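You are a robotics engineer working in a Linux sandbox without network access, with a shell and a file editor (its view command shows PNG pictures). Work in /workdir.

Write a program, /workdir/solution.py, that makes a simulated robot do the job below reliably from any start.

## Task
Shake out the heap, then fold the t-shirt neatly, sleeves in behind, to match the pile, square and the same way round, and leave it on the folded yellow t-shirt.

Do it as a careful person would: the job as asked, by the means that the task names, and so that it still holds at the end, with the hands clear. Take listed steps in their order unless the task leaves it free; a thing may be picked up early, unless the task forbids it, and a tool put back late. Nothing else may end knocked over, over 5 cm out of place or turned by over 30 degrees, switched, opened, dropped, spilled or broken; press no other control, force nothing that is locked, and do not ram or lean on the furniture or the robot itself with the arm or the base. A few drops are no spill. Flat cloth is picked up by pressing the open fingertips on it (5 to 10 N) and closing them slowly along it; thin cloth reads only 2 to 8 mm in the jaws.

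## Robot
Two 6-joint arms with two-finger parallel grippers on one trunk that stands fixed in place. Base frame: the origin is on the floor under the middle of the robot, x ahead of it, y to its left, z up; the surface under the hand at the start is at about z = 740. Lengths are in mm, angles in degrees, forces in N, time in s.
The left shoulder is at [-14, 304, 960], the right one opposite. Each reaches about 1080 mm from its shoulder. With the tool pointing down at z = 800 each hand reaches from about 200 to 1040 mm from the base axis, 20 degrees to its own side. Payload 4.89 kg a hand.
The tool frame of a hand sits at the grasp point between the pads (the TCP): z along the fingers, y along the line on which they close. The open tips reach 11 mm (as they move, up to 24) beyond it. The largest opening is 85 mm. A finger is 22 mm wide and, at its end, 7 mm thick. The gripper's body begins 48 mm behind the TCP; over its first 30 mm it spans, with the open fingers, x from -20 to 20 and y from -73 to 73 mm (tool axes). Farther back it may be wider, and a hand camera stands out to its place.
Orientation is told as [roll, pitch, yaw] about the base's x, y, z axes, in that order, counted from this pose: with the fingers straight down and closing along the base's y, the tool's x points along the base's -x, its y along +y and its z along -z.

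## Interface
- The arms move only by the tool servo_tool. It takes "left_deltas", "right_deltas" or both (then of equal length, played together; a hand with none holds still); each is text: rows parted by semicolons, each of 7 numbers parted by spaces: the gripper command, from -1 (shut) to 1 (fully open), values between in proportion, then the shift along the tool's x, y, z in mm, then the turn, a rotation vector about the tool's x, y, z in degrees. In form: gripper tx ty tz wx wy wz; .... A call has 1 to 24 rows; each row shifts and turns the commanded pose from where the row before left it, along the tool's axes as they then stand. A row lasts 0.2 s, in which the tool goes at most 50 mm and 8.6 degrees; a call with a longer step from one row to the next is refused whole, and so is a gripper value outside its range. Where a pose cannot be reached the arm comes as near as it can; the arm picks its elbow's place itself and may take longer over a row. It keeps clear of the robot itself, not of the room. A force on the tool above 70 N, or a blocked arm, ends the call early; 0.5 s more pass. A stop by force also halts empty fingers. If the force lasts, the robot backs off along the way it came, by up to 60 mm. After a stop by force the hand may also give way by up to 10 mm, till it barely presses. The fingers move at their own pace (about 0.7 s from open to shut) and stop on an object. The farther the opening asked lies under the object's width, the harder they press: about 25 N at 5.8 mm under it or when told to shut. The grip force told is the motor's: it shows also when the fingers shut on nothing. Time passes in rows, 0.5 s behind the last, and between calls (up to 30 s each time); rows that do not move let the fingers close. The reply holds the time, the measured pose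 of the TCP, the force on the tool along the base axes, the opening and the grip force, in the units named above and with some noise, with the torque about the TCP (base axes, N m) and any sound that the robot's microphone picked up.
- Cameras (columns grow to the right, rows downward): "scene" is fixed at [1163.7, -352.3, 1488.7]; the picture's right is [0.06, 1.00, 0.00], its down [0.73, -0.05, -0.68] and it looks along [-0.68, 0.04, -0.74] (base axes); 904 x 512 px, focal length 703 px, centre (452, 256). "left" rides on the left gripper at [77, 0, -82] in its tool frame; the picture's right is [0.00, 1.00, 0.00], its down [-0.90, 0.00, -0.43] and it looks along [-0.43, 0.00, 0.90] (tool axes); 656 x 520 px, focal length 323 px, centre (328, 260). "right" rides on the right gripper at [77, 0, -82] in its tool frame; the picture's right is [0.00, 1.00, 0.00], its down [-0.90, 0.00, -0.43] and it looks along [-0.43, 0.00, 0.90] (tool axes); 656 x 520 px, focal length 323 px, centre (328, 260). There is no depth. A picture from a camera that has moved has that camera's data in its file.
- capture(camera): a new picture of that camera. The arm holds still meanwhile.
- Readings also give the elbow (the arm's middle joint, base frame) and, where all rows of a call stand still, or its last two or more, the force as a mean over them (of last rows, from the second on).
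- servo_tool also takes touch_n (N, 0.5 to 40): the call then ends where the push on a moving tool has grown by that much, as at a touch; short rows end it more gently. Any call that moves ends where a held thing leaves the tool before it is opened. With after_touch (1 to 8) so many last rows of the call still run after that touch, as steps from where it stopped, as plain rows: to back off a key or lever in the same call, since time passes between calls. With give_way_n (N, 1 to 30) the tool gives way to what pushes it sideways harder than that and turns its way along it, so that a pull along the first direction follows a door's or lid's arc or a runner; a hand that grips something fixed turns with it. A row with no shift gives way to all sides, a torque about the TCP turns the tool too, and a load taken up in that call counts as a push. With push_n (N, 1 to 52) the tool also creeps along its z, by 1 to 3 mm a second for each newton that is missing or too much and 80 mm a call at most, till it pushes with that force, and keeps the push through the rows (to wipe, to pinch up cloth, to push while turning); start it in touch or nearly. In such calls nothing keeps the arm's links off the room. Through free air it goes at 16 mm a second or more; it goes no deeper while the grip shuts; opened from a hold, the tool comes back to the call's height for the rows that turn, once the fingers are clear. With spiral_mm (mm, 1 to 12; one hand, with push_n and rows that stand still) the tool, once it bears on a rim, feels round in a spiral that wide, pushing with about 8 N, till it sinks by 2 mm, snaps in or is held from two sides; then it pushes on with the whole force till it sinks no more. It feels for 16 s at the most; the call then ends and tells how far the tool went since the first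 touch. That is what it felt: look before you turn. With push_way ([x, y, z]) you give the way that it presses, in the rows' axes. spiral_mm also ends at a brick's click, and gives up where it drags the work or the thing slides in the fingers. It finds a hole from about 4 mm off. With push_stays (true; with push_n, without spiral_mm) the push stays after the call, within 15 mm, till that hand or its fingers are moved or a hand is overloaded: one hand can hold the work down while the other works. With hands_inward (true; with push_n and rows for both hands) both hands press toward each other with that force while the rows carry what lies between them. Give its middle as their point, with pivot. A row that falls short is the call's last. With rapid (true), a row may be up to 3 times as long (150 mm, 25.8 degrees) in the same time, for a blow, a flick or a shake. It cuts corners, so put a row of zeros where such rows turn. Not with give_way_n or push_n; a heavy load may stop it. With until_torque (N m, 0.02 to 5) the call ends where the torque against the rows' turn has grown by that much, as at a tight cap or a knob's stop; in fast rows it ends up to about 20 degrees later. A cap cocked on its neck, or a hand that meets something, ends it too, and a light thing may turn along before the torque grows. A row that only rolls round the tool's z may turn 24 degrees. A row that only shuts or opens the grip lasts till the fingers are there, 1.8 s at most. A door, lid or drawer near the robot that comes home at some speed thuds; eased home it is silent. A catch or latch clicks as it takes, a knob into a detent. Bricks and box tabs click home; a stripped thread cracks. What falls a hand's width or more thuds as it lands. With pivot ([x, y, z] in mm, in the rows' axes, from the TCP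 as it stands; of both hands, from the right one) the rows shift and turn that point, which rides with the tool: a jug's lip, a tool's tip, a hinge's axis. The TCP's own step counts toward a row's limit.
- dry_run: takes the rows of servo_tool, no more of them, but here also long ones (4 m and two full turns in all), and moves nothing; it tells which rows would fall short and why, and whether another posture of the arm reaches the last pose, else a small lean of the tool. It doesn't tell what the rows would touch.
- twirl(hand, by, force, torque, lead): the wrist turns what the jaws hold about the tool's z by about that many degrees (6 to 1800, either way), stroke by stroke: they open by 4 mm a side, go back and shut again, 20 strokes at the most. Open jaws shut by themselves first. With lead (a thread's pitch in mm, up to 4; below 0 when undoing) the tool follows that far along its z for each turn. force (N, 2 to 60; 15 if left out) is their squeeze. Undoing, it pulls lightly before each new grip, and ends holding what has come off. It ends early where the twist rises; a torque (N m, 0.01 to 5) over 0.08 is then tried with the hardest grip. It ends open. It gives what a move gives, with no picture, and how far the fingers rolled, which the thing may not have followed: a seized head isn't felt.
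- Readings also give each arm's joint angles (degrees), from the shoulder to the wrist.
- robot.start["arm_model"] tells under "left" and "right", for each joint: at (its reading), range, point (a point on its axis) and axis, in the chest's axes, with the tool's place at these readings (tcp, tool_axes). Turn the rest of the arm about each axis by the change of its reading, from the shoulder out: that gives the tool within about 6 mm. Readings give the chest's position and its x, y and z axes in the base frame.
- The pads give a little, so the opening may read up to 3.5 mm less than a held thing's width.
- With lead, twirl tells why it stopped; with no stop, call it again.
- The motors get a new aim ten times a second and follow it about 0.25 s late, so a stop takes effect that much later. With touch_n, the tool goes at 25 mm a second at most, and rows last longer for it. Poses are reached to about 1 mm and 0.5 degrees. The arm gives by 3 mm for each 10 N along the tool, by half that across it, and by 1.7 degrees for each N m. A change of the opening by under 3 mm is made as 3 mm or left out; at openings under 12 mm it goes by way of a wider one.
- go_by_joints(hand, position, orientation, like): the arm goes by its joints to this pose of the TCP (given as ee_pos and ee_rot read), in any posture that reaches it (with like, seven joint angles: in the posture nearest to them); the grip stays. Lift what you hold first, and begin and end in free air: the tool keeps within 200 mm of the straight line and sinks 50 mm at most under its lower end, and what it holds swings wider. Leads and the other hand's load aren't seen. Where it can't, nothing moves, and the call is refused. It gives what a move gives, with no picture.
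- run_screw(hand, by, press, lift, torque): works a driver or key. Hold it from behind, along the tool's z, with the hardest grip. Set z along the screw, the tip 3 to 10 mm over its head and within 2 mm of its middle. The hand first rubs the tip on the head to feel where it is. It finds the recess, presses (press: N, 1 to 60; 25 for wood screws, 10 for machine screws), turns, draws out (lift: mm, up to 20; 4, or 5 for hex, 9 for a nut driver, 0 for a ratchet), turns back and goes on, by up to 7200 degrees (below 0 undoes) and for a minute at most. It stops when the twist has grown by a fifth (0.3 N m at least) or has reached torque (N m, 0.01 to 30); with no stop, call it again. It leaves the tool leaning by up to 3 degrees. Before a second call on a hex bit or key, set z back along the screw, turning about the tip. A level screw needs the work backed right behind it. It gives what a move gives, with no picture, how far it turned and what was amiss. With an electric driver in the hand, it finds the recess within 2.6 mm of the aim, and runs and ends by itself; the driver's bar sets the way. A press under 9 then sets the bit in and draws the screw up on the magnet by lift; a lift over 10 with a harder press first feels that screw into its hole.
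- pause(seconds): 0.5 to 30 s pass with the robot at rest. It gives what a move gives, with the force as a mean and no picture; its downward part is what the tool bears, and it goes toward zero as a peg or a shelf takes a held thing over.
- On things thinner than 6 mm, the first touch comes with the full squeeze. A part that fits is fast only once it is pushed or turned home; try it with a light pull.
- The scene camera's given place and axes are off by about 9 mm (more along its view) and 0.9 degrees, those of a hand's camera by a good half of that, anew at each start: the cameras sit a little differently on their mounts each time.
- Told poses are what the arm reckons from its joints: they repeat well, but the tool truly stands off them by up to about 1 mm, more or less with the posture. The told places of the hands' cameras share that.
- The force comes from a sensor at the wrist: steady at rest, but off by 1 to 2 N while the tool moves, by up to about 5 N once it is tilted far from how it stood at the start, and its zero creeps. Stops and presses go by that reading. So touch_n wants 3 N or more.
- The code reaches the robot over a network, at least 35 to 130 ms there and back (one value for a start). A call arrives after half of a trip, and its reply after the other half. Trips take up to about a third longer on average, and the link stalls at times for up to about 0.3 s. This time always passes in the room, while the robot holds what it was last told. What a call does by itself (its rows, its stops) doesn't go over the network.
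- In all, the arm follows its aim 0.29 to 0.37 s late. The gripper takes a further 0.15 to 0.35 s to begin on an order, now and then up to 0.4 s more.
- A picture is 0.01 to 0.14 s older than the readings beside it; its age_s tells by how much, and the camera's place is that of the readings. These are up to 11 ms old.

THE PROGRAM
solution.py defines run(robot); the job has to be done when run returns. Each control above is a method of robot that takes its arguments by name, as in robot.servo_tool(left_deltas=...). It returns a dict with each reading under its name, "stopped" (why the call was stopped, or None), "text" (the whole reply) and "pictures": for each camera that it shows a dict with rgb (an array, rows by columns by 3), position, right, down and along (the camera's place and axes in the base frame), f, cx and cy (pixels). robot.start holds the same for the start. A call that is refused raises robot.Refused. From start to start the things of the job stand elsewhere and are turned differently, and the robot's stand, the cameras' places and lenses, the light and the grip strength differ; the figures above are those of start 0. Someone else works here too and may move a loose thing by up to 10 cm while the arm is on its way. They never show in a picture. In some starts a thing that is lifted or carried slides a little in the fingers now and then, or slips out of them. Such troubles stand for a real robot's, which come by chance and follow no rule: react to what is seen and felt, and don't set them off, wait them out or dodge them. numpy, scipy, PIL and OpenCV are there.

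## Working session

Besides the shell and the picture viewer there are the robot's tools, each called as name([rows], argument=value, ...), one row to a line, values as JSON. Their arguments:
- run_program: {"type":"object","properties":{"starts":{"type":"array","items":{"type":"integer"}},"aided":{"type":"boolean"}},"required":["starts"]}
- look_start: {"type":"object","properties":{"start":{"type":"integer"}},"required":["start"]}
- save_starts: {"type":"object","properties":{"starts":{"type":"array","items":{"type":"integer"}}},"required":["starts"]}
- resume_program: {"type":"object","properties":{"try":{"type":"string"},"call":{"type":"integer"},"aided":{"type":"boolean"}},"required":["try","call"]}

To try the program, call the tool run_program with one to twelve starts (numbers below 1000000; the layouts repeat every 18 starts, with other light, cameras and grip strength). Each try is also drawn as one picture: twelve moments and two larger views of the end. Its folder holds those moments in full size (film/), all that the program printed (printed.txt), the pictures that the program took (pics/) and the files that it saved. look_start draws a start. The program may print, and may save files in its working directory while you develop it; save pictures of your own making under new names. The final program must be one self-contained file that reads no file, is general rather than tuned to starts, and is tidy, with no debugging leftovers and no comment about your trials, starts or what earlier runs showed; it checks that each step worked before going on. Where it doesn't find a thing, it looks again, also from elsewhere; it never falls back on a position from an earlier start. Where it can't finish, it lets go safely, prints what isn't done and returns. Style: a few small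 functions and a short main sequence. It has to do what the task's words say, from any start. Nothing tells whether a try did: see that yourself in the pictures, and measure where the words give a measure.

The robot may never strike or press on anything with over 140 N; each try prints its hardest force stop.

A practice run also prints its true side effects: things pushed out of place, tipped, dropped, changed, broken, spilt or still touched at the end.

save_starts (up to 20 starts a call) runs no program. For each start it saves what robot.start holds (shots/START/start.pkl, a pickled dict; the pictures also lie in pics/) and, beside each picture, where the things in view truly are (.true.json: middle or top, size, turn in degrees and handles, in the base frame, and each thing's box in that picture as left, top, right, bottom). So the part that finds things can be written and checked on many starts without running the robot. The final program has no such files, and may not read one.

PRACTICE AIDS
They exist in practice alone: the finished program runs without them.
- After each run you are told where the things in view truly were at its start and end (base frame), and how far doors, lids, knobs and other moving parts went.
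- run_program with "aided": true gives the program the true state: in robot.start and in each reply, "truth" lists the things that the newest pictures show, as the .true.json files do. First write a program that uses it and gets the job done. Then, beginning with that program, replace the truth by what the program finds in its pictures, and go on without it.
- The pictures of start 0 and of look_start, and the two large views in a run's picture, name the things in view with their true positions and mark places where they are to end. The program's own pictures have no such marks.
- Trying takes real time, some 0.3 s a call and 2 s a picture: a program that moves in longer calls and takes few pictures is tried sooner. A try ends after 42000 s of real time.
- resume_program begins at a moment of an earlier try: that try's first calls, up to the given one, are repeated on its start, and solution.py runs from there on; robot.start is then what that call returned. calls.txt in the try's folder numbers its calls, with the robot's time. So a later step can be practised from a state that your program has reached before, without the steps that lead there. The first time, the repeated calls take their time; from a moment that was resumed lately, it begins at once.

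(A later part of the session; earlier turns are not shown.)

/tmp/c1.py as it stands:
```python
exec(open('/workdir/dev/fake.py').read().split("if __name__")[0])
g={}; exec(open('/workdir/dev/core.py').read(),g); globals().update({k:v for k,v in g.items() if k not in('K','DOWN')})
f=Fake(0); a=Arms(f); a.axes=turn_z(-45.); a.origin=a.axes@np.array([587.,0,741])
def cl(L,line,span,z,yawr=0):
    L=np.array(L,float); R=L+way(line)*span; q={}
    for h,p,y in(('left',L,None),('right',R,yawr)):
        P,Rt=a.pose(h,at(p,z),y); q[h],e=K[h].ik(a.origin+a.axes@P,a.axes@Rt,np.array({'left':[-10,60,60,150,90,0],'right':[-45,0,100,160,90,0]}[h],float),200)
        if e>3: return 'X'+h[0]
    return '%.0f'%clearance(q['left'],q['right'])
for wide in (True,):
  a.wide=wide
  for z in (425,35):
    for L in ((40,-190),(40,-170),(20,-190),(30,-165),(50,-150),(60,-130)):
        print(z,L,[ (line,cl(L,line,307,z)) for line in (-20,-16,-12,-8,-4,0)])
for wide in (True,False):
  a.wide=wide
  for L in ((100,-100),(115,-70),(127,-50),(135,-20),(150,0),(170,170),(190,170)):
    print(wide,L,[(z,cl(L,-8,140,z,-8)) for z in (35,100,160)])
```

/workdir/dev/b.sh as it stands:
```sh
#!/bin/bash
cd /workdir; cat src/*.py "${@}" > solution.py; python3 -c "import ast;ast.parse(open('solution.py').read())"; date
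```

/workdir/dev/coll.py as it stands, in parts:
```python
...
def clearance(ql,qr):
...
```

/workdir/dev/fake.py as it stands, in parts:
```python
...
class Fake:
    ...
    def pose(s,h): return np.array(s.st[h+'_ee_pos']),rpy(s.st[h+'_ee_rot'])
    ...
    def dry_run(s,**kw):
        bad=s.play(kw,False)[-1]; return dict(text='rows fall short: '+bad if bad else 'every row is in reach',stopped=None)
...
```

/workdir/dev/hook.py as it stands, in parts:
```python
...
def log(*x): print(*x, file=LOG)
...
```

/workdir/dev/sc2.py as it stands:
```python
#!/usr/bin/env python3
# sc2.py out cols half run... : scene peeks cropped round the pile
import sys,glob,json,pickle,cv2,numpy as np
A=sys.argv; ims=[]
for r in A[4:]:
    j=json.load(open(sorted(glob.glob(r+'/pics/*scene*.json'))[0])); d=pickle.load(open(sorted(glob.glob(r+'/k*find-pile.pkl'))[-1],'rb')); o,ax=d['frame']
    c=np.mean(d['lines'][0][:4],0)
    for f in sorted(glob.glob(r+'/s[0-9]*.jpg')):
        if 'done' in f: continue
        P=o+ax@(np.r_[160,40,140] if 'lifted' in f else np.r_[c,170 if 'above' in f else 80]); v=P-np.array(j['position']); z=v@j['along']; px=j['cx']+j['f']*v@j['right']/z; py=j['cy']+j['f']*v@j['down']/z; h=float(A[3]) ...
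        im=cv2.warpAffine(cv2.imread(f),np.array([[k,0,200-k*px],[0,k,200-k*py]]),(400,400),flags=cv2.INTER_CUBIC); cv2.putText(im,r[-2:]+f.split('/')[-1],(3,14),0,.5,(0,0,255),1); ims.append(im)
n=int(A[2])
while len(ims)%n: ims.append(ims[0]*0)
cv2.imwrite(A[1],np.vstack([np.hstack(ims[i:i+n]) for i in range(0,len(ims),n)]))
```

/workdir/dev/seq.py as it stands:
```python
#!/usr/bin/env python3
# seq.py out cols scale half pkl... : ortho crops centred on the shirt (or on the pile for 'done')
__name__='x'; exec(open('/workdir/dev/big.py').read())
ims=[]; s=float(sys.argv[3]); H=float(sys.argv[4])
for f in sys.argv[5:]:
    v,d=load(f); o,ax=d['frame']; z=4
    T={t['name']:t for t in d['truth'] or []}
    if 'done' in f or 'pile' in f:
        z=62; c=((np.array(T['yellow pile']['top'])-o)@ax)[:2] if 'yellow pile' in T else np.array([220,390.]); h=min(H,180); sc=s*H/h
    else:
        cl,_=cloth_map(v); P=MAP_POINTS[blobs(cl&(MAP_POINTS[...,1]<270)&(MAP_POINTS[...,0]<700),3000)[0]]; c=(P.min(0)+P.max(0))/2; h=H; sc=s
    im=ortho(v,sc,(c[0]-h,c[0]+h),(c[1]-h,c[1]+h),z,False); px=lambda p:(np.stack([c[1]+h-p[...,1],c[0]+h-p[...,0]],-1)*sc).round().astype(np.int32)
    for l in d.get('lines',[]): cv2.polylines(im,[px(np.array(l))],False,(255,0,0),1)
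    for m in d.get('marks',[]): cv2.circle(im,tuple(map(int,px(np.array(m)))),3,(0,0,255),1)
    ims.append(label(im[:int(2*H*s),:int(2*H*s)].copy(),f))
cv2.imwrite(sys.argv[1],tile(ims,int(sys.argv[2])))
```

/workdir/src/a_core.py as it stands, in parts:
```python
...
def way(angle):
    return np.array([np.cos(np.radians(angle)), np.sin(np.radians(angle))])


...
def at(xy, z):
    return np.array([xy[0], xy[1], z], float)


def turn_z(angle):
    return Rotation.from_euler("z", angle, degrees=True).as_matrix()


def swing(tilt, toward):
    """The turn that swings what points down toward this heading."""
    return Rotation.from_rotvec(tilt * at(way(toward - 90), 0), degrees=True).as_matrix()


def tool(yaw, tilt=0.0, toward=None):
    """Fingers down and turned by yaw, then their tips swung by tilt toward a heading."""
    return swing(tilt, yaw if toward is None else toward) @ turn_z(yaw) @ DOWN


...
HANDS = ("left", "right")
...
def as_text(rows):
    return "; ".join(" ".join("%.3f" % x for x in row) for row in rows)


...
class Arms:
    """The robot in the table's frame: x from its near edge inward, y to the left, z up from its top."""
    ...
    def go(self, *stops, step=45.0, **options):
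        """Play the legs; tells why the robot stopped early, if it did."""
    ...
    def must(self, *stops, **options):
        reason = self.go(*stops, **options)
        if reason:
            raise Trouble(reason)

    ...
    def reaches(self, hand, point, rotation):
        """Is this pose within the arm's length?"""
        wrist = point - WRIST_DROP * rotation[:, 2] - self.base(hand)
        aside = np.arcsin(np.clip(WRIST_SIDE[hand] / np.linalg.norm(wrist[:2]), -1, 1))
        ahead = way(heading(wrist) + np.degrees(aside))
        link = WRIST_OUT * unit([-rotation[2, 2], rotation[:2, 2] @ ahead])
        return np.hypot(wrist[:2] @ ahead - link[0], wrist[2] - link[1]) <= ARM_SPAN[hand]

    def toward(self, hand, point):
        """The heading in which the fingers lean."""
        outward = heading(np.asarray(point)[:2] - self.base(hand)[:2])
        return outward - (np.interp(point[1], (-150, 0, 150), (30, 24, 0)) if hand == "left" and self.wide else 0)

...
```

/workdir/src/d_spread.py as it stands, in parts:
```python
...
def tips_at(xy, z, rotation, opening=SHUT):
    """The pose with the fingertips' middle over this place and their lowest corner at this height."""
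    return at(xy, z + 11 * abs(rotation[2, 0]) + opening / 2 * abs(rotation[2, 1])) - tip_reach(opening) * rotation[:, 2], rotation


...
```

View /workdir/dev/v.png

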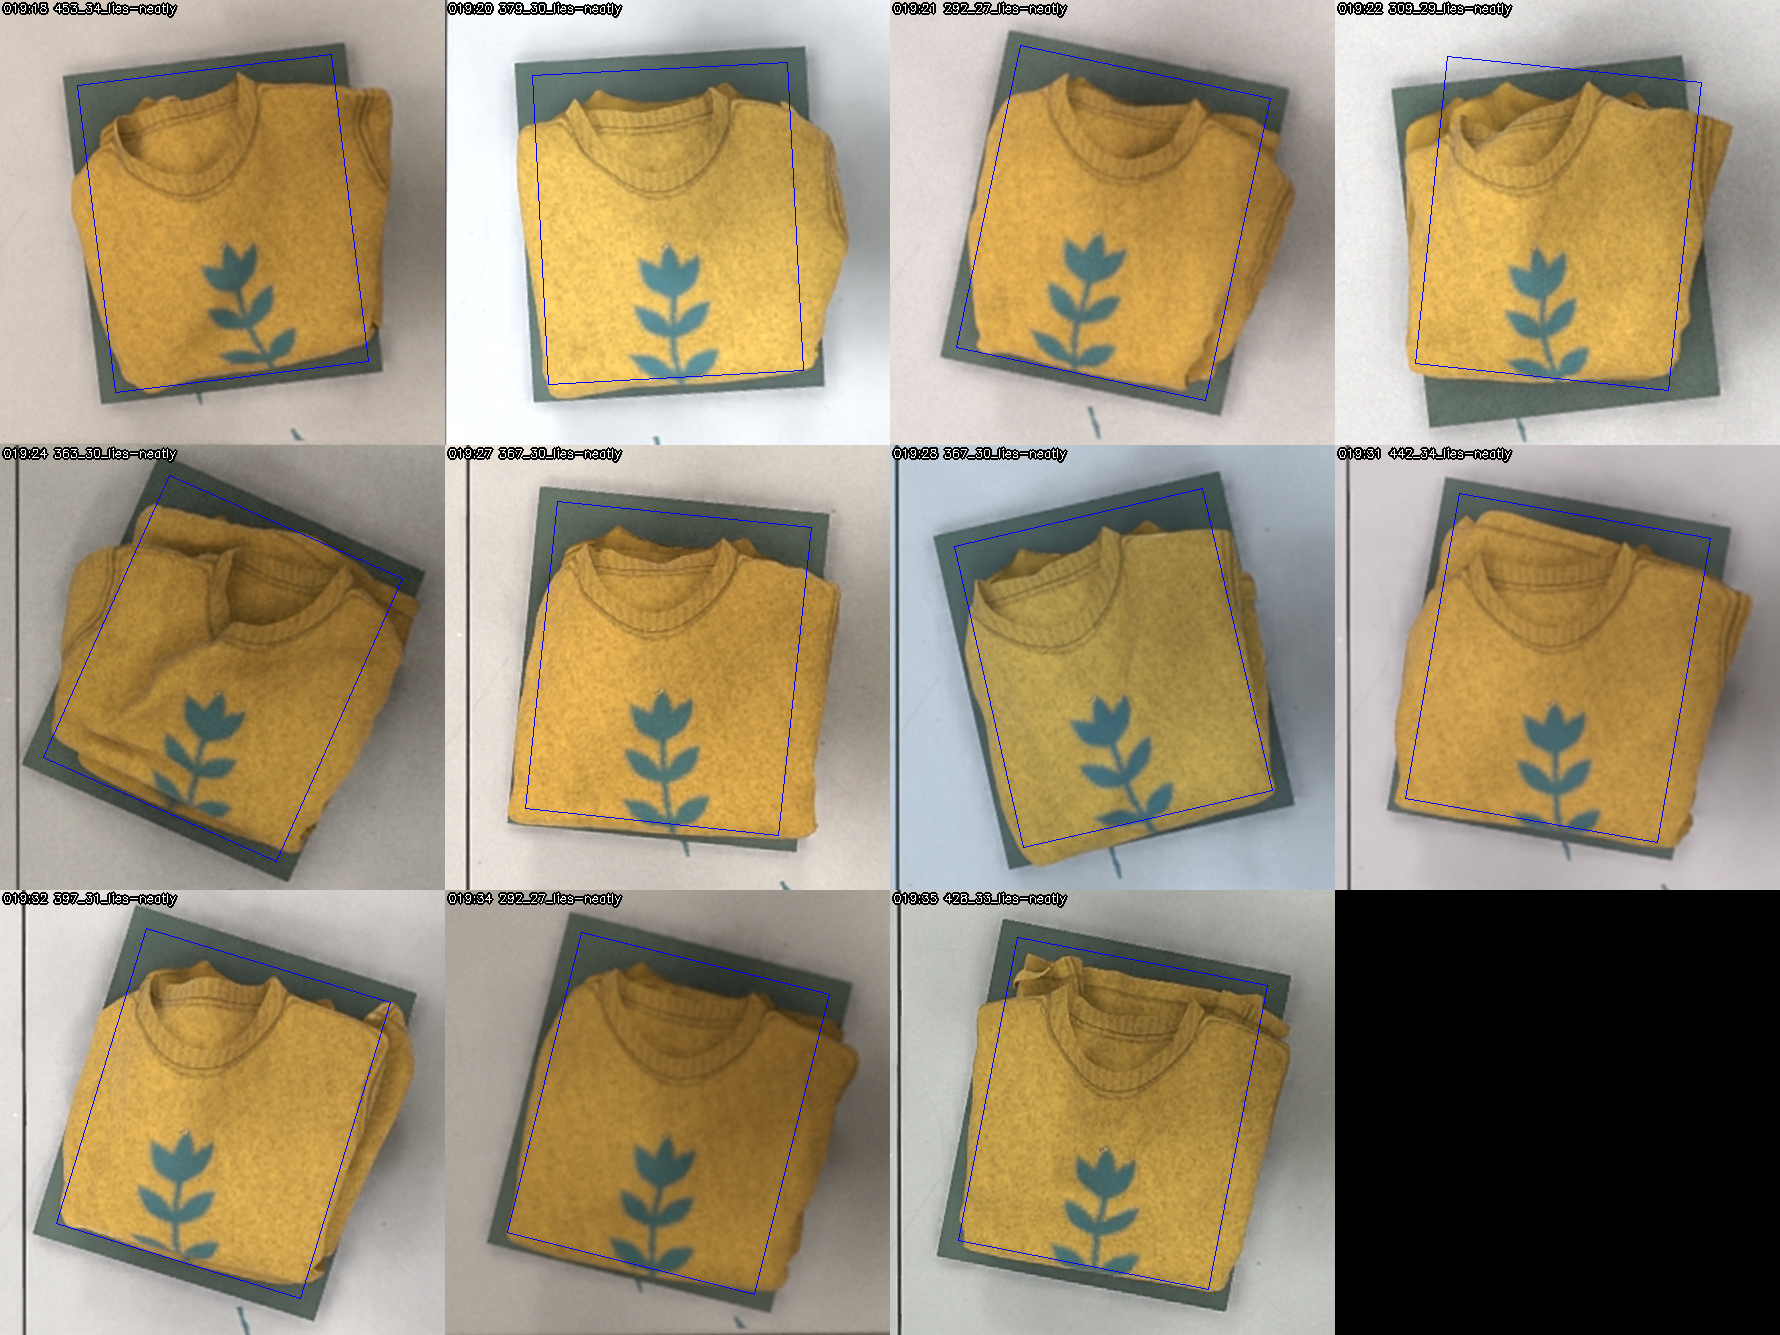

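View /workdir/dev/v2.png

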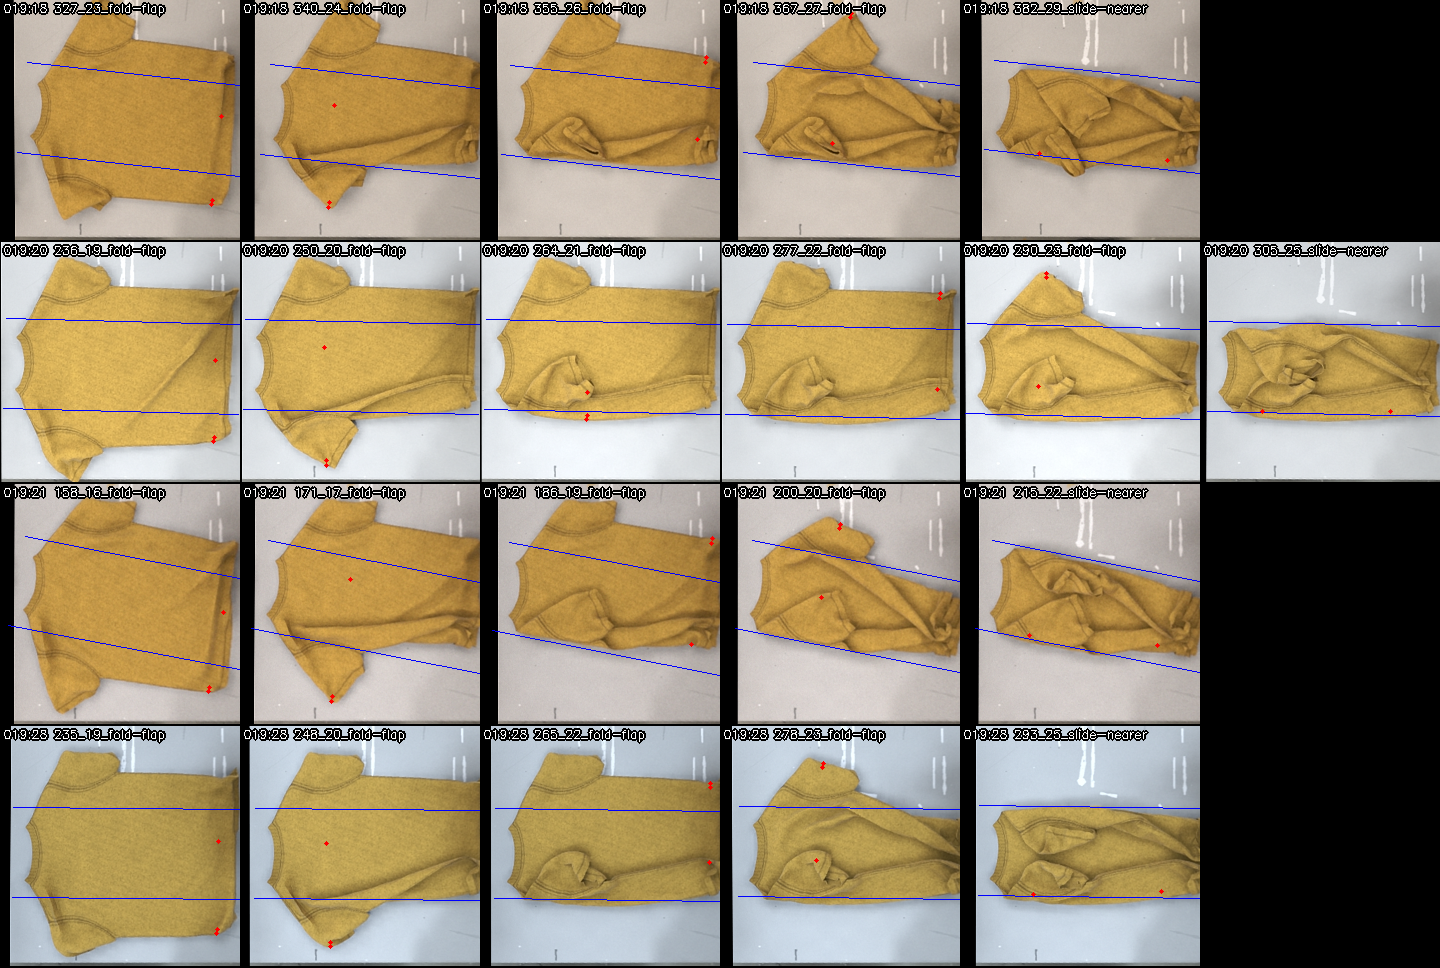

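```bash
cd /workdir && python3 dev/sc2.py dev/v.png 4 220 runs/019_start20 runs/019_start27 runs/019_start28 runs/019_start31 && python3 dev/seq.py dev/v2.png 6 0.95 150 $(for d in runs/019_start*; do ls $d/k*see-packet.pkl 2>/dev/null | tail -1; done); tail -42 runs/019_start28/log.txt | cut -c1-220
```

```text
pinched        #162 t=304.9 wall=2309 | l [127. 109.  31.] F[0.1 0.3 4.1] w3.6 | r [ 141. -152.   28.] F[ 1.6 -0.4  7.8] w3.6
look slide_nearer #167 t=312.0 wall=2364 | l [-130.  199.  260.] F[ 1.1 -0.7 -0.1] w85.1 | r [159. -80. 430.] F[0.  0.3 0. ] w84.8
      TRUE hem [[145.0, -231.0, 29.0], [114.0, -224.0, 23.0]] slv [[125.0, 33.0, 35.0], [197.0, 67.0, 20.0]] neck [157.0, 169.0, 4.0] open 0.48 top 38
look fold_in_half #169 t=314.5 wall=2366 | l [-130.  200.  261.] F[ 0.8 -0.6  0.3] w85.1 | r [155. -81. 431.] F[-0.1 -0.1 -0.3] w84.8
      TRUE hem [[145.0, -231.0, 29.0], [114.0, -224.0, 23.0]] slv [[125.0, 33.0, 35.0], [197.0, 67.0, 20.0]] neck [157.0, 169.0, 4.0] open 0.48 top 38
pose [155.  -20.1  -0.7] widths [[-80.0, 64.0], [-85.0, 74.0], [-98.0, 86.0], [-104.0, 89.0], [-96.0, 81.0]]
   #173 servo_tool ['hooked', 'pinch', 'hooked'] rows 2 took 3.7  
pinched        #173 t=324.2 wall=2447 | l [ 78. 147.  31.] F[ 1.4 -0.4  4.8] w4.5 | r [223. 148.  29.] F[-0.2  0.1  7. ] w2.5
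look attempt   #179 t=336.7 wall=2582 | l [-130.  200.  261.] F[ 1.1 -0.9 -0.1] w85.1 | r [203. 326. 400.] F[-0.8  0.1  0.2] w85.1
      TRUE hem [[117.0, -73.0, 12.0], [86.0, -61.0, 11.0]] slv [[118.0, 5.0, 7.0], [192.0, 23.0, 10.0]] neck [157.0, -106.0, 3.0] open 0.26 top 40
STACK ['see_pile', 'attempt', 'keep_trying'] [202.  388.1] 14.0 [183.6 224.1] out 2 print 1124.0 [ -1.2 -48.6]
look see_packet #181 t=338.8 wall=2584 | l [-130.  200.  260.] F[ 1.  -0.7  0.1] w85.1 | r [150. -43. 330.] F[-0.8  0.1  0.2] w85.1
      TRUE hem [[117.0, -73.0, 12.0], [86.0, -61.0, 11.0]] slv [[118.0, 5.0, 7.0], [192.0, 23.0, 10.0]] neck [157.0, -106.0, 3.0] open 0.26 top 40
STACK ['see_packet', 'put_on_pile', 'until_gripped'] [139.   -9.3] -90.8 [193.7 222.5] out 5 print 1716.0 [ -5.3 -55.5]
pinched        #185 t=347.5 wall=2668 | l [48. 91. 27.] F[ 1.5 -0.6  4.6] w5.3 | r [226.  78.  31.] F[ 0.6 -0.8  7.8] w7.6
above          #188 t=356.1 wall=2811 | l [221. 308. 290.] F[ 1.1 -0.9  0.5] w4.5 | r [196. 470. 309.] F[ 0.1 -1.  -0.2] w6.7
      TRUE hem [[253.0, 404.0, 105.0], [278.0, 315.0, 132.0]] slv [[243.0, 360.0, 183.0], [211.0, 452.0, 217.0]] neck [263.0, 422.0, 119.0] open 0.12 top 310
landed         #190 t=358.6 wall=2856 | l [188. 299. 109.] F[ 1.6 -0.9  0.4] w3.9 | r [166. 469. 117.] F[ 0.6 -0.7  0.8] w6.7
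      TRUE hem [[299.0, 424.0, 59.0], [307.0, 329.0, 60.0]] slv [[250.0, 361.0, 57.0], [187.0, 438.0, 59.0]] neck [302.0, 445.0, 54.0] open 0.22 top 120
      ONPILE hem [[96, 9, 7], [82, -86, 8]] slv [[33, -42, 5], [-11, 47, 7]] neck [103, 29, 2] corners [[-43, 77, 17], [-17, -106, 11], [106, -104, 10], [91, 91, -10]] thick 68.0
   #191 DRY left hand would fall short: row 2 (row 2: the arm would meet the other arm; short by 30.0 mm and 18.0 degrees; another posture of the arm reaches the last pose)
right hand would fall short: row 2 (row 2: the arm would meet the other arm; short by 42.0 mm and 18.0 degrees; no clear posture reaches th
   #192 DRY right hand would fall short: row 2, 3 (row 2: the arm would meet the other arm; short by 28.0 mm and 8.0 degrees; no clear posture reaches the last pose from here; it does with the tool turned by [-6.0, 28.0,
put            #194 t=361.4 wall=2914 | l [127. 268.  90.] F[ 2.5  1.1 -0.3] w3.9 | r [ 90. 450.  92.] F[ 0.2 -0.9  1.1] w6.7
put            #195 t=362.7 wall=2933 | l [127. 268.  90.] F[ 1.9  0.2 -0.2] w33.9 | r [ 90. 450.  92.] F[ 0.1 -0.2  0.7] w33.9
put            #196 t=364.5 wall=2947 | l [ 73. 255. 159.] F[ 2.3  0.2 -0.4] w33.9 | r [ 36. 437. 161.] F[-0.6 -0.1  1. ] w33.9
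look lies_neatly #198 t=367.9 wall=2950 | l [-130.  199.  260.] F[ 1.1 -0.9  0.3] w85.1 | r [202. 326. 401.] F[-0.5  0.4 -0.2] w85.1
      TRUE hem [[282.0, 420.0, 62.0], [282.0, 324.0, 65.0]] slv [[229.0, 358.0, 56.0], [171.0, 439.0, 61.0]] neck [281.0, 443.0, 68.0] open 0.3 top 91
      ONPILE hem [[78, 9, 10], [56, -84, 13]] slv [[12, -40, 4], [-26, 52, 9]] neck [82, 31, 16] corners [[-120, 86, 23], [-106, -92, 22], [74, -99, 35], [87, 84, 4]] thick 39.0
STACK ['see_pile', 'lies_neatly', 'hooked'] [197.6 388. ] 13.5 [215.7 229.9] out 5 print 1536.0 [-15.5 -56.7]
NEAT False
done           #199 t=367.9 wall=2951 | l [-130.  199.  260.] F[ 1.1 -0.9  0.3] w85.1 | r [202. 326. 401.] F[-0.5  0.4 -0.2] w85.1
      TRUE hem [[282.0, 420.0, 62.0], [282.0, 324.0, 65.0]] slv [[229.0, 358.0, 56.0], [171.0, 439.0, 61.0]] neck [281.0, 443.0, 68.0] open 0.3 top 91
      ONPILE hem [[78, 9, 10], [56, -84, 13]] slv [[12, -40, 4], [-26, 52, 9]] neck [82, 31, 16] corners [[-120, 86, 23], [-106, -92, 22], [74, -99, 35], [87, 84, 4]] thick 39.0
look _neat     #201 t=370.0 wall=2953 | l [-130.  200.  260.] F[ 0.8 -0.8  0.2] w85.1 | r [272. 256. 381.] F[ 0.1 -0.1  0.3] w85.1
      TRUE hem [[282.0, 420.0, 62.0], [282.0, 324.0, 65.0]] slv [[229.0, 358.0, 56.0], [171.0, 439.0, 61.0]] neck [281.0, 443.0, 68.0] open 0.3 top 91
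      ONPILE hem [[78, 9, 10], [56, -84, 13]] slv [[12, -40, 4], [-26, 52, 9]] neck [82, 31, 16] corners [[-120, 86, 23], [-106, -92, 22], [74, -99, 35], [87, 84, 4]] thick 39.0
look _neat     #203 t=371.7 wall=2954 | l [-129.  201.  260.] F[ 1.  -0.7  0.1] w85.1 | r [131. 398. 380.] F[-0.2  0.1  0. ] w85.1
      TRUE hem [[282.0, 420.0, 62.0], [282.0, 324.0, 65.0]] slv [[229.0, 358.0, 56.0], [171.0, 439.0, 61.0]] neck [281.0, 443.0, 68.0] open 0.3 top 91
      ONPILE hem [[78, 9, 10], [56, -84, 13]] slv [[12, -40, 4], [-26, 52, 9]] neck [82, 31, 16] corners [[-120, 86, 23], [-106, -92, 22], [74, -99, 35], [87, 84, 4]] thick 39.0
TROUBLE Trouble the t-shirt does not lie square on the pile ['attempt', 'keep_trying', 'run', 'run']
trouble        #203 t=371.7 wall=2954 | l [-129.  201.  260.] F[ 1.  -0.7  0.1] w85.1 | r [131. 398. 380.] F[-0.2  0.1  0. ] w85.1
```

View /workdir/dev/v.png

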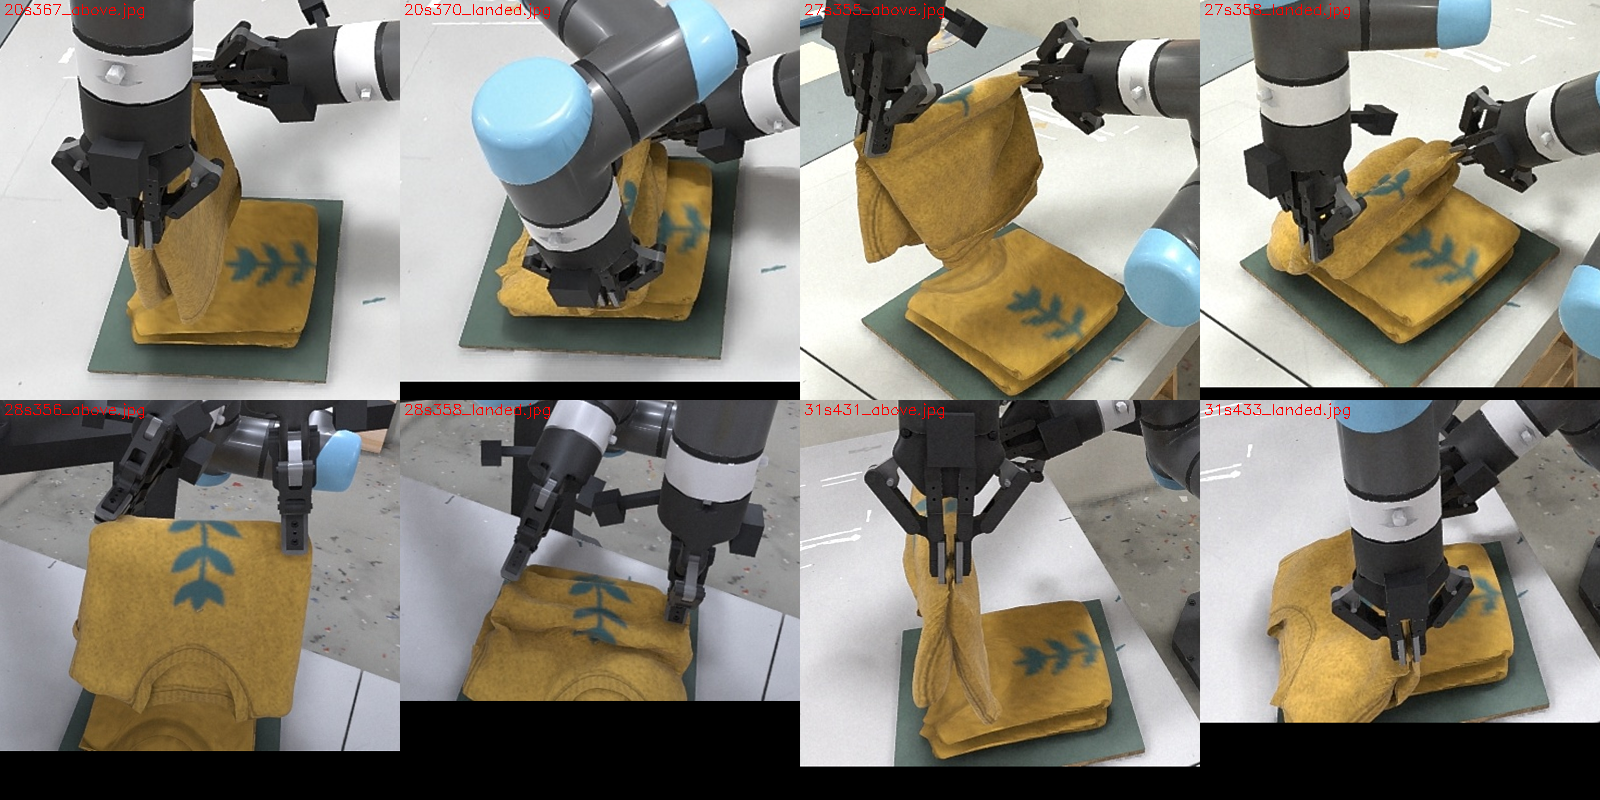

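View /workdir/dev/v2.png

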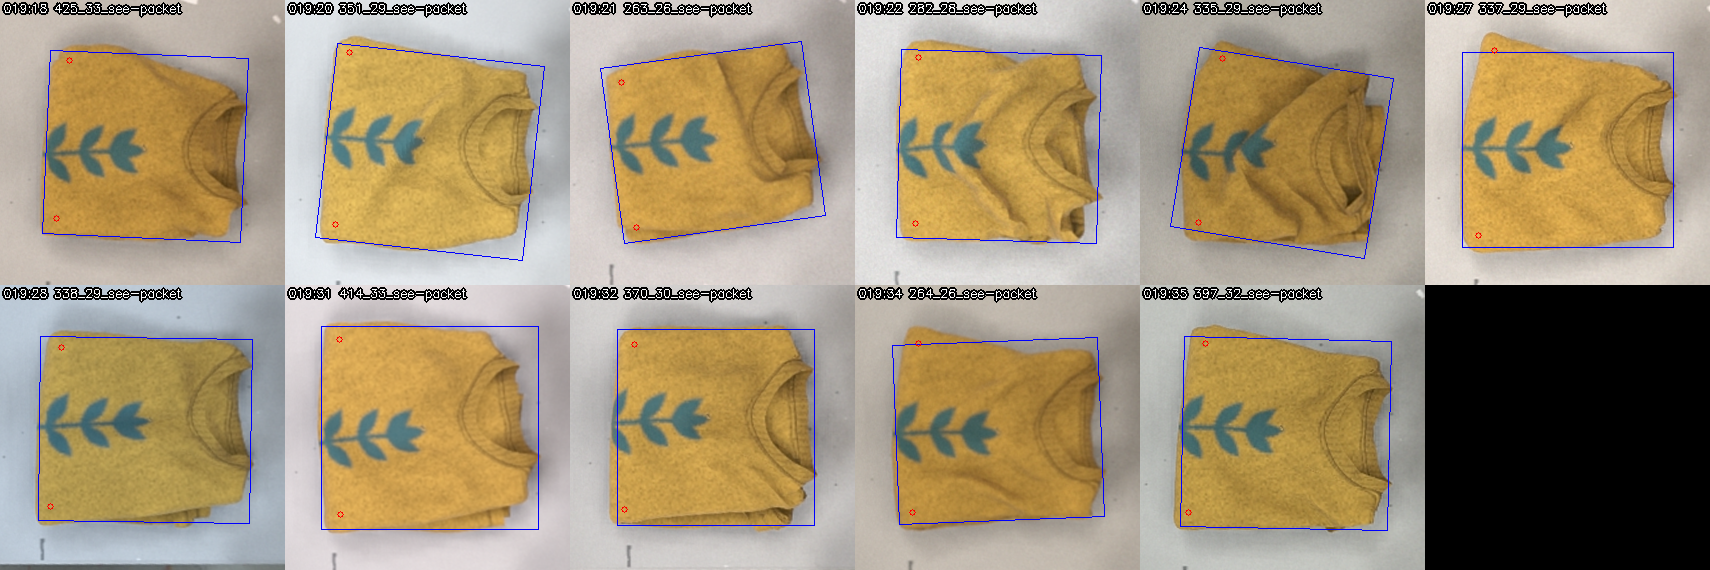

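```bash
cd /workdir && cat dev/lib0.py dev/sub.py; cat /tmp/c4.py; cat dev/big.py
```

```text
import numpy as np, cv2, pickle, time
from scipy.spatial.transform import Rotation as Rot
np.set_printoptions(precision=1, suppress=True)
R0 = np.diag([-1.0, 1.0, -1.0])
def rpy(r): return Rot.from_euler('xyz', r, degrees=True).as_matrix() @ R0
def to_rpy(R): return Rot.from_matrix(R @ R0).as_euler('xyz', degrees=True)
def down(yaw, tilt=0.0, toward=None):
    """fingers down, turned by yaw; then the fingertips swung by tilt toward the compass direction toward"""
    R = rpy([0, 0, yaw]); t = np.radians(yaw if toward is None else toward)
    return Rot.from_rotvec(np.radians(tilt) * np.array([np.sin(t), -np.cos(t), 0])).as_matrix() @ R
def uv(u, v, z): return np.array([(u + v) / 2**.5, (u - v) / 2**.5, z])
def to_uv(p): p=np.asarray(p,float); return np.stack([(p[...,0]+p[...,1])/2**.5,(p[...,0]-p[...,1])/2**.5,p[...,2]],-1)
class Bot:
    def __init__(s, robot):
        s.r = robot; s.last = dict(robot.start); s.n = 0; s.t0=time.time()
        s.grip = {h: (-1.0 if s.last[h + '_grip_width'] < 15 else s.last[h + '_grip_width'] / 42.5 - 1) for h in ('left', 'right')}
        s.grip = {h: min(1.0,g) for h,g in s.grip.items()}
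    def pos(s, h): return np.array(s.last[h + '_ee_pos'], float)
    def rot(s, h): return rpy(s.last[h + '_ee_rot'])
    def force(s, h): return np.array(s.last[h + '_contact_force'], float)
    def width(s, h): return s.last[h + '_grip_width']
    def upd(s, rep):
        s.last.update(rep)
        if rep.get('stopped'): print('STOPPED', rep['stopped'])
        return rep
    def say(s, tag=''):
        print(tag, 't=%.1f wall=%.0f' % (s.last['clock'], time.time()-s.t0), *['| %s %s %s F%s w%.1f' % (h[0], s.pos(h), np.array(s.last[h+'_ee_rot']), s.force(h), s.width(h)) for h in ('left', 'right')])
    def play(s, paths, **kw):
        """paths: hand -> list of (pos, R, grip), one per row"""
        n = max(len(p) for p in paths.values()); rows = {}
        for h, path in paths.items():
            path = list(path) + [path[-1]] * (n - len(path))
            p, R = s.pos(h), s.rot(h); out = []
            for q, Q, g in path:
                d = R.T @ (q - p); w = Rot.from_matrix(R.T @ Q).as_rotvec(degrees=True)
                out.append('%.3f %.2f %.2f %.2f %.3f %.3f %.3f' % (g, *d, *w)); p, R = q, Q
            rows[h] = out; s.grip[h] = path[-1][2]
        for i in range(0, n, 24):
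            rep = s.upd(s.r.servo_tool(**{h + '_deltas': '; '.join(r[i:i + 24]) for h, r in rows.items()}, **kw))
            if rep.get('stopped'): break
        return rep
    def path(s, ways, step=45, turn=8.0):
        """ways: list of dict hand -> (pos|None, R|None[, grip]); synchronized straight segments"""
        hands = {h for w in ways for h in w if h in ('left','right')}
        cur = {h: (s.pos(h), s.rot(h), s.grip[h]) for h in hands}; out = {h: [] for h in hands}
        for w in ways:
            tgt = {}
            for h in hands:
                t = list(w.get(h, ())) + [None] * 3
                tgt[h] = tuple(cur[h][i] if t[i] is None else (np.array(t[i], float) if i<2 else t[i]) for i in range(3))
            rv = {h: Rot.from_matrix(cur[h][1].T @ tgt[h][1]).as_rotvec() for h in hands}
            n = max([1, w.get('n',1)] + [int(np.ceil(max(np.linalg.norm(tgt[h][0] - cur[h][0]) / w.get('step',step), np.degrees(np.linalg.norm(rv[h])) / turn))) for h in hands])
            for h in hands:
                for k in range(1, n + 1):
                    out[h].append((cur[h][0] + (tgt[h][0] - cur[h][0]) * k / n, cur[h][1] @ Rot.from_rotvec(rv[h] * k / n).as_matrix(), tgt[h][2]))
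            cur = tgt
        return out
    def go(s, *ways, step=45, turn=8.0, **kw): return s.play(s.path(ways, step, turn), **kw)
    def move(s, h, p=None, R=None, g=None, **kw): return s.go({h: (p, R, g)}, **kw)
    def snap(s, cam, name=None):
        rep = s.upd(s.r.capture(camera=cam)); pic = rep['pictures'][cam]
        s.n += 1
        if name: pickle.dump({'pic':pic,'state':{k:v for k,v in s.last.items() if k not in('pictures','text')}}, open(name + '.pkl', 'wb'))
        return pic
    def truth(s):
        for t in s.last.get('truth', []):
            if 'printed' in t['name']: print('   TRUTH', {k: v for k, v in t.items() if k not in ('name', 'box')})
def sub(p,*pairs):
    s=open(p).read()
    for a,b in pairs:
        assert s.count(a)==1,(p,a,s.count(a)); s=s.replace(a,b)
    open(p,'w').write(s)
exec(open('/tmp/c1.py').read().split("for wide")[0])
print(K['right'].rng.tolist(),K['left'].rng.tolist())
for xy in ((250,130),(130,465),(130,315)):
  q=K['right'].q0.copy()
  for y in list(range(-45,-200,-45))+list(range(-135,200,45)):
    q,e=K['right'].ik(a.origin+a.axes@at(xy,30),a.axes@tool(y),q,300)
    if abs(y) in(0,180): print(xy,y,np.round(q),round(e))
#!/usr/bin/env python3
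# big.py out cols scale pkl... : ortho pictures with a 50 mm grid (x up, y left)
import sys, pickle, numpy as np, cv2
exec(open('/workdir/dev/core.py').read())
def load(f):
    d=pickle.load(open(f,'rb')); return View(*d['view']), d
def ortho(v,s=1.0,xr=(-30,600),yr=(-360,260),z=4,grid=True):
    X,Y=np.meshgrid(np.arange(xr[1],xr[0],-1/s),np.arange(yr[1],yr[0],-1/s),indexing='ij')
    px=v.project(np.dstack([X,Y,np.full(X.shape,z)])).astype(np.float32); im=cv2.remap(v.rgb,px[...,0],px[...,1],cv2.INTER_CUBIC)[...,::-1].copy()
    if grid:
        for x in range(-1000,1000,50):
            for y in range(-1000,1000,50):
                c=(int((yr[1]-y)*s),int((xr[1]-x)*s)); cv2.circle(im,c,1,(255,0,0),-1)
            if x%100==0:
                cv2.putText(im,str(x),(0,int((xr[1]-x)*s)),0,.35,(200,0,0),1); cv2.putText(im,str(x),(int((yr[1]-x)*s),im.shape[0]-3),0,.35,(200,0,0),1)
    return im
def tile(ims,cols):
    H=max(i.shape[0] for i in ims); ims=[np.pad(i,((0,H-i.shape[0]),(0,0),(0,0))) for i in ims]
    rows=[np.hstack(ims[i:i+cols]) for i in range(0,len(ims),cols)]; W=max(r.shape[1] for r in rows)
    return np.vstack([np.pad(r,((0,0),(0,W-r.shape[1]),(0,0))) for r in rows])
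def label(im,f):
    lab=f.split('/'); lab=lab[-2].replace('_start',':')+' '+lab[-1][1:-4]
    cv2.putText(im,lab,(3,12),0,.4,(0,0,0),3); cv2.putText(im,lab,(3,12),0,.4,(255,255,255),1); return im
if __name__=='__main__':
    cv2.imwrite(sys.argv[1],tile([label(ortho(load(f)[0],float(sys.argv[3])),f) for f in sys.argv[4:]],int(sys.argv[2])))
```

```bash
cd /workdir && cat /tmp/c1.py | head -20; cat > /tmp/c5.py <<'EOF'
exec(open('/tmp/c1.py').read().split("for wide")[0])
def Q(h,p,R):
    q=K[h].q0.copy(); q,e=K[h].ik(a.origin+a.axes@p,a.axes@tool(0,20),q,200); return K[h].ik(a.origin+a.axes@p,a.axes@R,q,300)
def cl(L,R):
    (ql,el),(qr,er)=Q('left',*L),Q('right',*R); return '%4.0f%s'%(clearance(ql,qr),'!' if max(el,er)>1 or not a.reaches('left',*L) or not a.reaches('right',*R) else ' ')
print('pick: left lean 0..35')
for x in (70,100):
  for y in (100,140,180):
    for span in (80,110):
        print(x,y,span,*[cl(tips_at((x,y),5,tool(0,l)),tips_at((x+span,y),5,tool(0))) for l in range(0,40,5)])
print('pile')
for c,th in (((200,390),14),((240,400),-24),((200,370),0),((250,410),20),((180,365),-15)):
  for span in (80,110,150):
    out=[]
    for along,z,lean,rl in ((0,290,76,0),(-150,300,70,0),(0,116,64,0),(-35,93,56,0),(-88,70,38,0),(-88,70,50,0),(-88,70,50,20)):
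        m=np.array(c)+along*way(th); l,r=m-span/2*way(th+90),m+span/2*way(th+90)
        L=tips_at(l,z,tool(th+90,max(lean,a.lean('left',at(l,z+10),th+90)),a.toward('left',l)))
        out.append('/'.join(cl(L,tips_at(r,z,swing(rl,th)@tool(th+90,t))) for t in (10,-10)))
    print(c,th,span,*out)
EOF
python3 /tmp/c5.py
```

```text
exec(open('/workdir/dev/fake.py').read().split("if __name__")[0])
g={}; exec(open('/workdir/dev/core.py').read(),g); globals().update({k:v for k,v in g.items() if k not in('K','DOWN')})
f=Fake(0); a=Arms(f); a.axes=turn_z(-45.); a.origin=a.axes@np.array([587.,0,741])
def cl(L,line,span,z,yawr=0):
    L=np.array(L,float); R=L+way(line)*span; q={}
    for h,p,y in(('left',L,None),('right',R,yawr)):
        P,Rt=a.pose(h,at(p,z),y); q[h],e=K[h].ik(a.origin+a.axes@P,a.axes@Rt,np.array({'left':[-10,60,60,150,90,0],'right':[-45,0,100,160,90,0]}[h],float),200)
        if e>3: return 'X'+h[0]
    return '%.0f'%clearance(q['left'],q['right'])
for wide in (True,):
  a.wide=wide
  for z in (425,35):
    for L in ((40,-190),(40,-170),(20,-190),(30,-165),(50,-150),(60,-130)):
        print(z,L,[ (line,cl(L,line,307,z)) for line in (-20,-16,-12,-8,-4,0)])
for wide in (True,False):
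  a.wide=wide
  for L in ((100,-100),(115,-70),(127,-50),(135,-20),(150,0),(170,170),(190,170)):
    print(wide,L,[(z,cl(L,-8,140,z,-8)) for z in (35,100,160)])
pick: left lean 0..35Traceback (most recent call last):
  File "/tmp/c5.py", line 10, in <module>
    print(x,y,span,*[cl(tips_at((x,y),5,tool(0,l)),tips_at((x+span,y),5,tool(0))) for l in range(0,40,5)])
                        ^^^^^^^
NameError: name 'tips_at' is not defined
```

```bash
cd /workdir && cat > dev/env.py <<'EOF'
exec(open('/workdir/dev/fake.py').read().split("if __name__")[0])
import glob
g={}; exec(''.join(open(f).read() for f in sorted(glob.glob('/workdir/src/*.py'))),g); globals().update({k:v for k,v in g.items() if k not in('K','DOWN')})
f=Fake(0); a=Arms(f); a.axes=turn_z(-45.); a.origin=a.axes@np.array([582.,0,740]); a.wide=False
def Q(h,p,R):
    return K[h].ik(a.origin+a.axes@p,a.axes@R,np.array({'left':[-30,60,60,150,90,0],'right':[-20,20,90,160,90,0]}[h],float),300)
def cl(L,R):
    (ql,el),(qr,er)=Q('left',*L[:2]),Q('right',*R[:2]); return '%4.0f%s'%(clearance(ql,qr),'!' if max(el,er)>1 or not a.reaches('left',*L[:2]) or not a.reaches('right',*R[:2]) else ' ')
EOF
sed -i '1,5d' /tmp/c5.py; sed -i "1i exec(open('/workdir/dev/env.py').read())" /tmp/c5.py; python3 /tmp/c5.py; grep -h DRY runs/019_start*/log.txt | cut -c1-200
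```

```text
pick: left lean 0..35
70 100 80  -32!  -51!  -43   -34   -24   -14    -5     5 
70 100 110   -7!  -27!  -16    -5     5    15    25    33 
70 140 80  -63!  -51!  -43   -34   -24   -14    -5     5 
70 140 110  -35!  -27!  -16    -5     5    15    25    33 
70 180 80  -57!  -51   -43   -34   -24   -14    -5     5 
70 180 110  -37!  -27   -16    -5     5    15    25    33 
100 100 80   62!   11!  -43!  -34   -24   -14    -5     5 
100 100 110   90!   35!  -16!   -5     5    15    25    33 
100 140 80   39!  -34!  -43!  -34   -24   -14    -5     5 
100 140 110   66!   -6!  -16!   -5     5    15    25    33 
100 180 80   15!  -54!  -43   -34   -24   -14    -5     5 
100 180 110   42!  -24!  -16    -5     5    15    25    33 
pile
(200, 390) 14 80   -6 /  19!  -16 /  11   -17 /  14!  -19 /   3   -21 / -26   -18 /  -8   -29 / -34 
(200, 390) 14 110   15!/  32!    7 /  29     5 /  22!   -8 /   9   -40 / -11   -19 /   0   -49 / -19 
(200, 390) 14 150   26!/   0!   14 /  44!    8 /  41!   -3 /  32   -20 /  22   -11 /  26   -31 /  14 
(240, 400) -24 80   23!/ 134!   14!/ 146!    4 /  40!  -10 /  28!  -40 /   3!  -19 /  20!  -36 /  11!
(240, 400) -24 110   40!/ 126!   33!/ 152!   22 /  40!   10 /  51!  -14 /  30!    2 /  45!   -8 /  38!
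(240, 400) -24 150   68!/ 115!   64!/ 153!   53 /   4!   44 /  30!   24 /  46!   37 /  64!   30 /  75!
(200, 370) 0 80   17 /  45!   11 /  34!    7 /  24    -3 /  10   -32 / -17   -13 /   0   -41 / -24 
(200, 370) 0 110   29 /  50!   19 /  45!    9 /  36!   -4 /  24   -34 /   4   -15 /  16   -45 /  -1 
(200, 370) 0 150   41!/  14!   32 /  67!   24 /  60!   14 /  52!   -5 /  38     6 /  46   -10 /  34 
(250, 410) 20 80  -14!/ -27!  -25 /   1   -26!/   5!  -28 /   4!  -25 / -27   -26 /  -9   -35 / -33 
(250, 410) 20 110    6!/ -45!   -3 /  24!    1!/  17!   -2 /  10!  -40 / -15   -19 /  -5   -43 / -24 
(250, 410) 20 150   44!/ 249!    8 /  36!    7!/  36!   -4 /  28!  -26 /  17   -17 /  20   -38 /   8 
(180, 365) -15 80   25 /  52!   15 /  44!    5 /  32    -9 /  19   -40 /  -6   -19 /  11   -51 /  -5 
(180, 365) -15 110   35 /  69!   26 /  62!   16 /  51!    3 /  40   -23 /  19    -6 /  33   -23 /  21 
(180, 365) -15 150   57 /  39!   51 /  67!   41 /  81!   31 /  72!   13 /  55    25 /  66    15 /  58 
   #233 DRY left hand would fall short: row 2 (row 2: the arm would meet the other arm; short by 22.0 mm and 11.0 degrees; another posture of the arm reaches the last pose)
   #234 DRY right hand would fall short: row 2, 3 (row 2: the arm would meet the other arm; short by 22.0 mm and 5.0 degrees; no clear posture reaches the last pose from here; it does with the tool tu
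   #193 DRY left hand would fall short: row 2 (row 2: the arm would meet the other arm; short by 15.0 mm and 10.0 degrees; another posture of the arm reaches the last pose)
   #194 DRY right hand would fall short: row 2, 3 (row 2: the arm would meet the other arm; short by 4.0 mm and 1.0 degrees; no clear posture reaches the last pose from here; it does with the tool tur
   #155 DRY right hand would fall short: row 2, 3 (row 2: the arm would meet the other arm; short by 8.0 mm and 3.0 degrees; no clear posture reaches the last pose from here; it does with the tool tur
   #171 DRY right hand would fall short: row 2, 3 (row 2: the arm would meet the other arm; short by 22.0 mm and 8.0 degrees; no clear posture reaches the last pose from here; it does with the tool tu
   #193 DRY right hand would fall short: row 2, 3 (row 2: the arm would meet the other arm; short by 5.0 mm and 1.0 degrees; no clear posture reaches the last pose from here; it does with the tool tur
   #191 DRY left hand would fall short: row 2 (row 2: the arm would meet the other arm; short by 30.0 mm and 18.0 degrees; another posture of the arm reaches the last pose)
   #192 DRY right hand would fall short: row 2, 3 (row 2: the arm would meet the other arm; short by 28.0 mm and 8.0 degrees; no clear posture reaches the last pose from here; it does with the tool tu
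   #219 DRY right hand would fall short: row 2, 3 (row 2: the arm would meet the other arm; short by 6.0 mm and 3.0 degrees; no clear posture reaches the last pose from here; it does with the tool tur
```

```bash
cd /workdir && cat > dev/x3.py <<'EOF'
import re
def short(a, stops):
    rows = a.rows([dict(s, step=9999) for s in stops], 9999)
    t = a.robot.r.dry_run(**{h + "_deltas": as_text(r) for h, r in rows.items()})["text"]
    m = [(int(x), w) for x, w in re.findall(r'\(row (\d+): ([^;]*)', t)]
    if not m: return len(stops), ''
    k, w = min(m); return k - 1, 'A' if 'other arm' in w else 'R' if 'reach' in w else '<' + w + '>'
SPANS = list(range(170, 50, -10))
def least(a, f):
    k, w = short(a, [f(230)] + [f(s) for s in SPANS]); return '%4s' % (('%d' % SPANS[k - 2] if k >= 2 else 'no') + w)
def keep_trying(a, pile):
    a.wide = False
    for yaw in (-90, 90):
        for y in (-200, -160, -120):
            xs = list(range(150, -20, -10)); k, w = short(a, [{'right': tips_at((x, y), 0, tool(yaw))} for x in xs]); log('vertical', yaw, y, xs[k - 1], w)
    a.must({'left': a.pose('left', at((60, 160), 200)), 'right': (at((300, 160), 200), tool(0))}); a.go({h: (None, None, 45.0) for h in HANDS})
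    for x, y in ((70, 90), (70, 140), (100, 140)):
        for rl in (0, -15):
            log('pick', x, y, 'right', rl, *[least(a, lambda s: {'left': tips_at((x, y), 5, tool(0, l)), 'right': tips_at((x + s, y), 5, tool(0, rl))}) for l in (10, 15, 20, 25, 35)])
    a.must({'left': a.pose('left', at((150, 280), 300), 90), 'right': a.pose('right', at((150, 480), 300), 90)}); a.go({h: (None, None, 8.0) for h in HANDS})
    for c, th in (((200, 390), 14), ((240, 400), -24), ((200, 370), 0), ((250, 410), 20), ((180, 365), 20), ((180, 365), -15)):
        log('PILE', c, th)
        for along, z, lean, rl in ((0, 300, 76, 0), (-150, 310, 70, 0), (0, 116, 64, 0), (-35, 93, 56, 0), (-35, 93, 64, 0), (-88, 70, 38, 0), (-88, 70, 50, 0), (-88, 70, 62, 0), (-88, 70, 50, 20), (-88, 70, 62, 20), (-88, 70, 62, 38)):
            m = np.array(c) + along * way(th)
            def f(s, t, turn):
                l, r = m - s / 2 * way(th + 90), m + s / 2 * way(th + 90)
                return {'left': tips_at(l, z, tool(th + 90, max(lean, a.lean('left', at(l, z + 10), th + 90)), a.toward('left', l) + turn)), 'right': tips_at(r, z, swing(rl, th) @ tool(th + 90, t))}
            log('  ', along, z, lean, rl, *['|' + ' '.join(least(a, lambda s: f(s, t, turn)) for t in (20, 10, 0, -10)) for turn in (0, 20)])
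EOF
dev/b.sh dev/hook.py dev/x3.py
```

```text
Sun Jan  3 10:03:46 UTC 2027
```

run_program(starts=[0], aided=true)

```text
start 0: the program ran to its end; ended at 38 s after 59 calls; force stops 0; side effects: none; picture: runs/020_start0/film.png
truly, at the start (base frame, mm): yellow pile top [809.0, -281.0, 791.0], turned -128.0 degrees; yellow printed t-shirt middle [572.0, -533.0, 770.0], its own corners (two of the hem, then the upper outer ends) [[627.0, -577.0, 742.0], [584.0, -543.0, 741.0], [618.0, -435.0, 741.0], [561.0, -629.0, 741.0]], the middle of its top edge [529.0, -453.0, 744.0], 20% lying open; folded yellow t-shirt middle [802.0, -282.0, 780.0], turned -127.0 degrees
truly, at the end (base frame, mm): yellow pile top [809.0, -281.0, 791.0], turned -128.0 degrees; yellow printed t-shirt middle [572.0, -533.0, 770.0], its own corners (two of the hem, then the upper outer ends) [[627.0, -577.0, 742.0], [584.0, -543.0, 741.0], [618.0, -435.0, 741.0], [561.0, -629.0, 741.0]], the middle of its top edge [529.0, -453.0, 744.0], 20% lying open; folded yellow t-shirt middle [802.0, -282.0, 780.0], turned -127.0 degrees; folded yellow t-shirt middle [817.0, -283.0, 759.0], turned -130.0 degrees; stock board middle [809.0, -281.0, 744.0], turned -128.0 degrees
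The t-shirt is not neatly folded on the pile: a pose was out of reach
```

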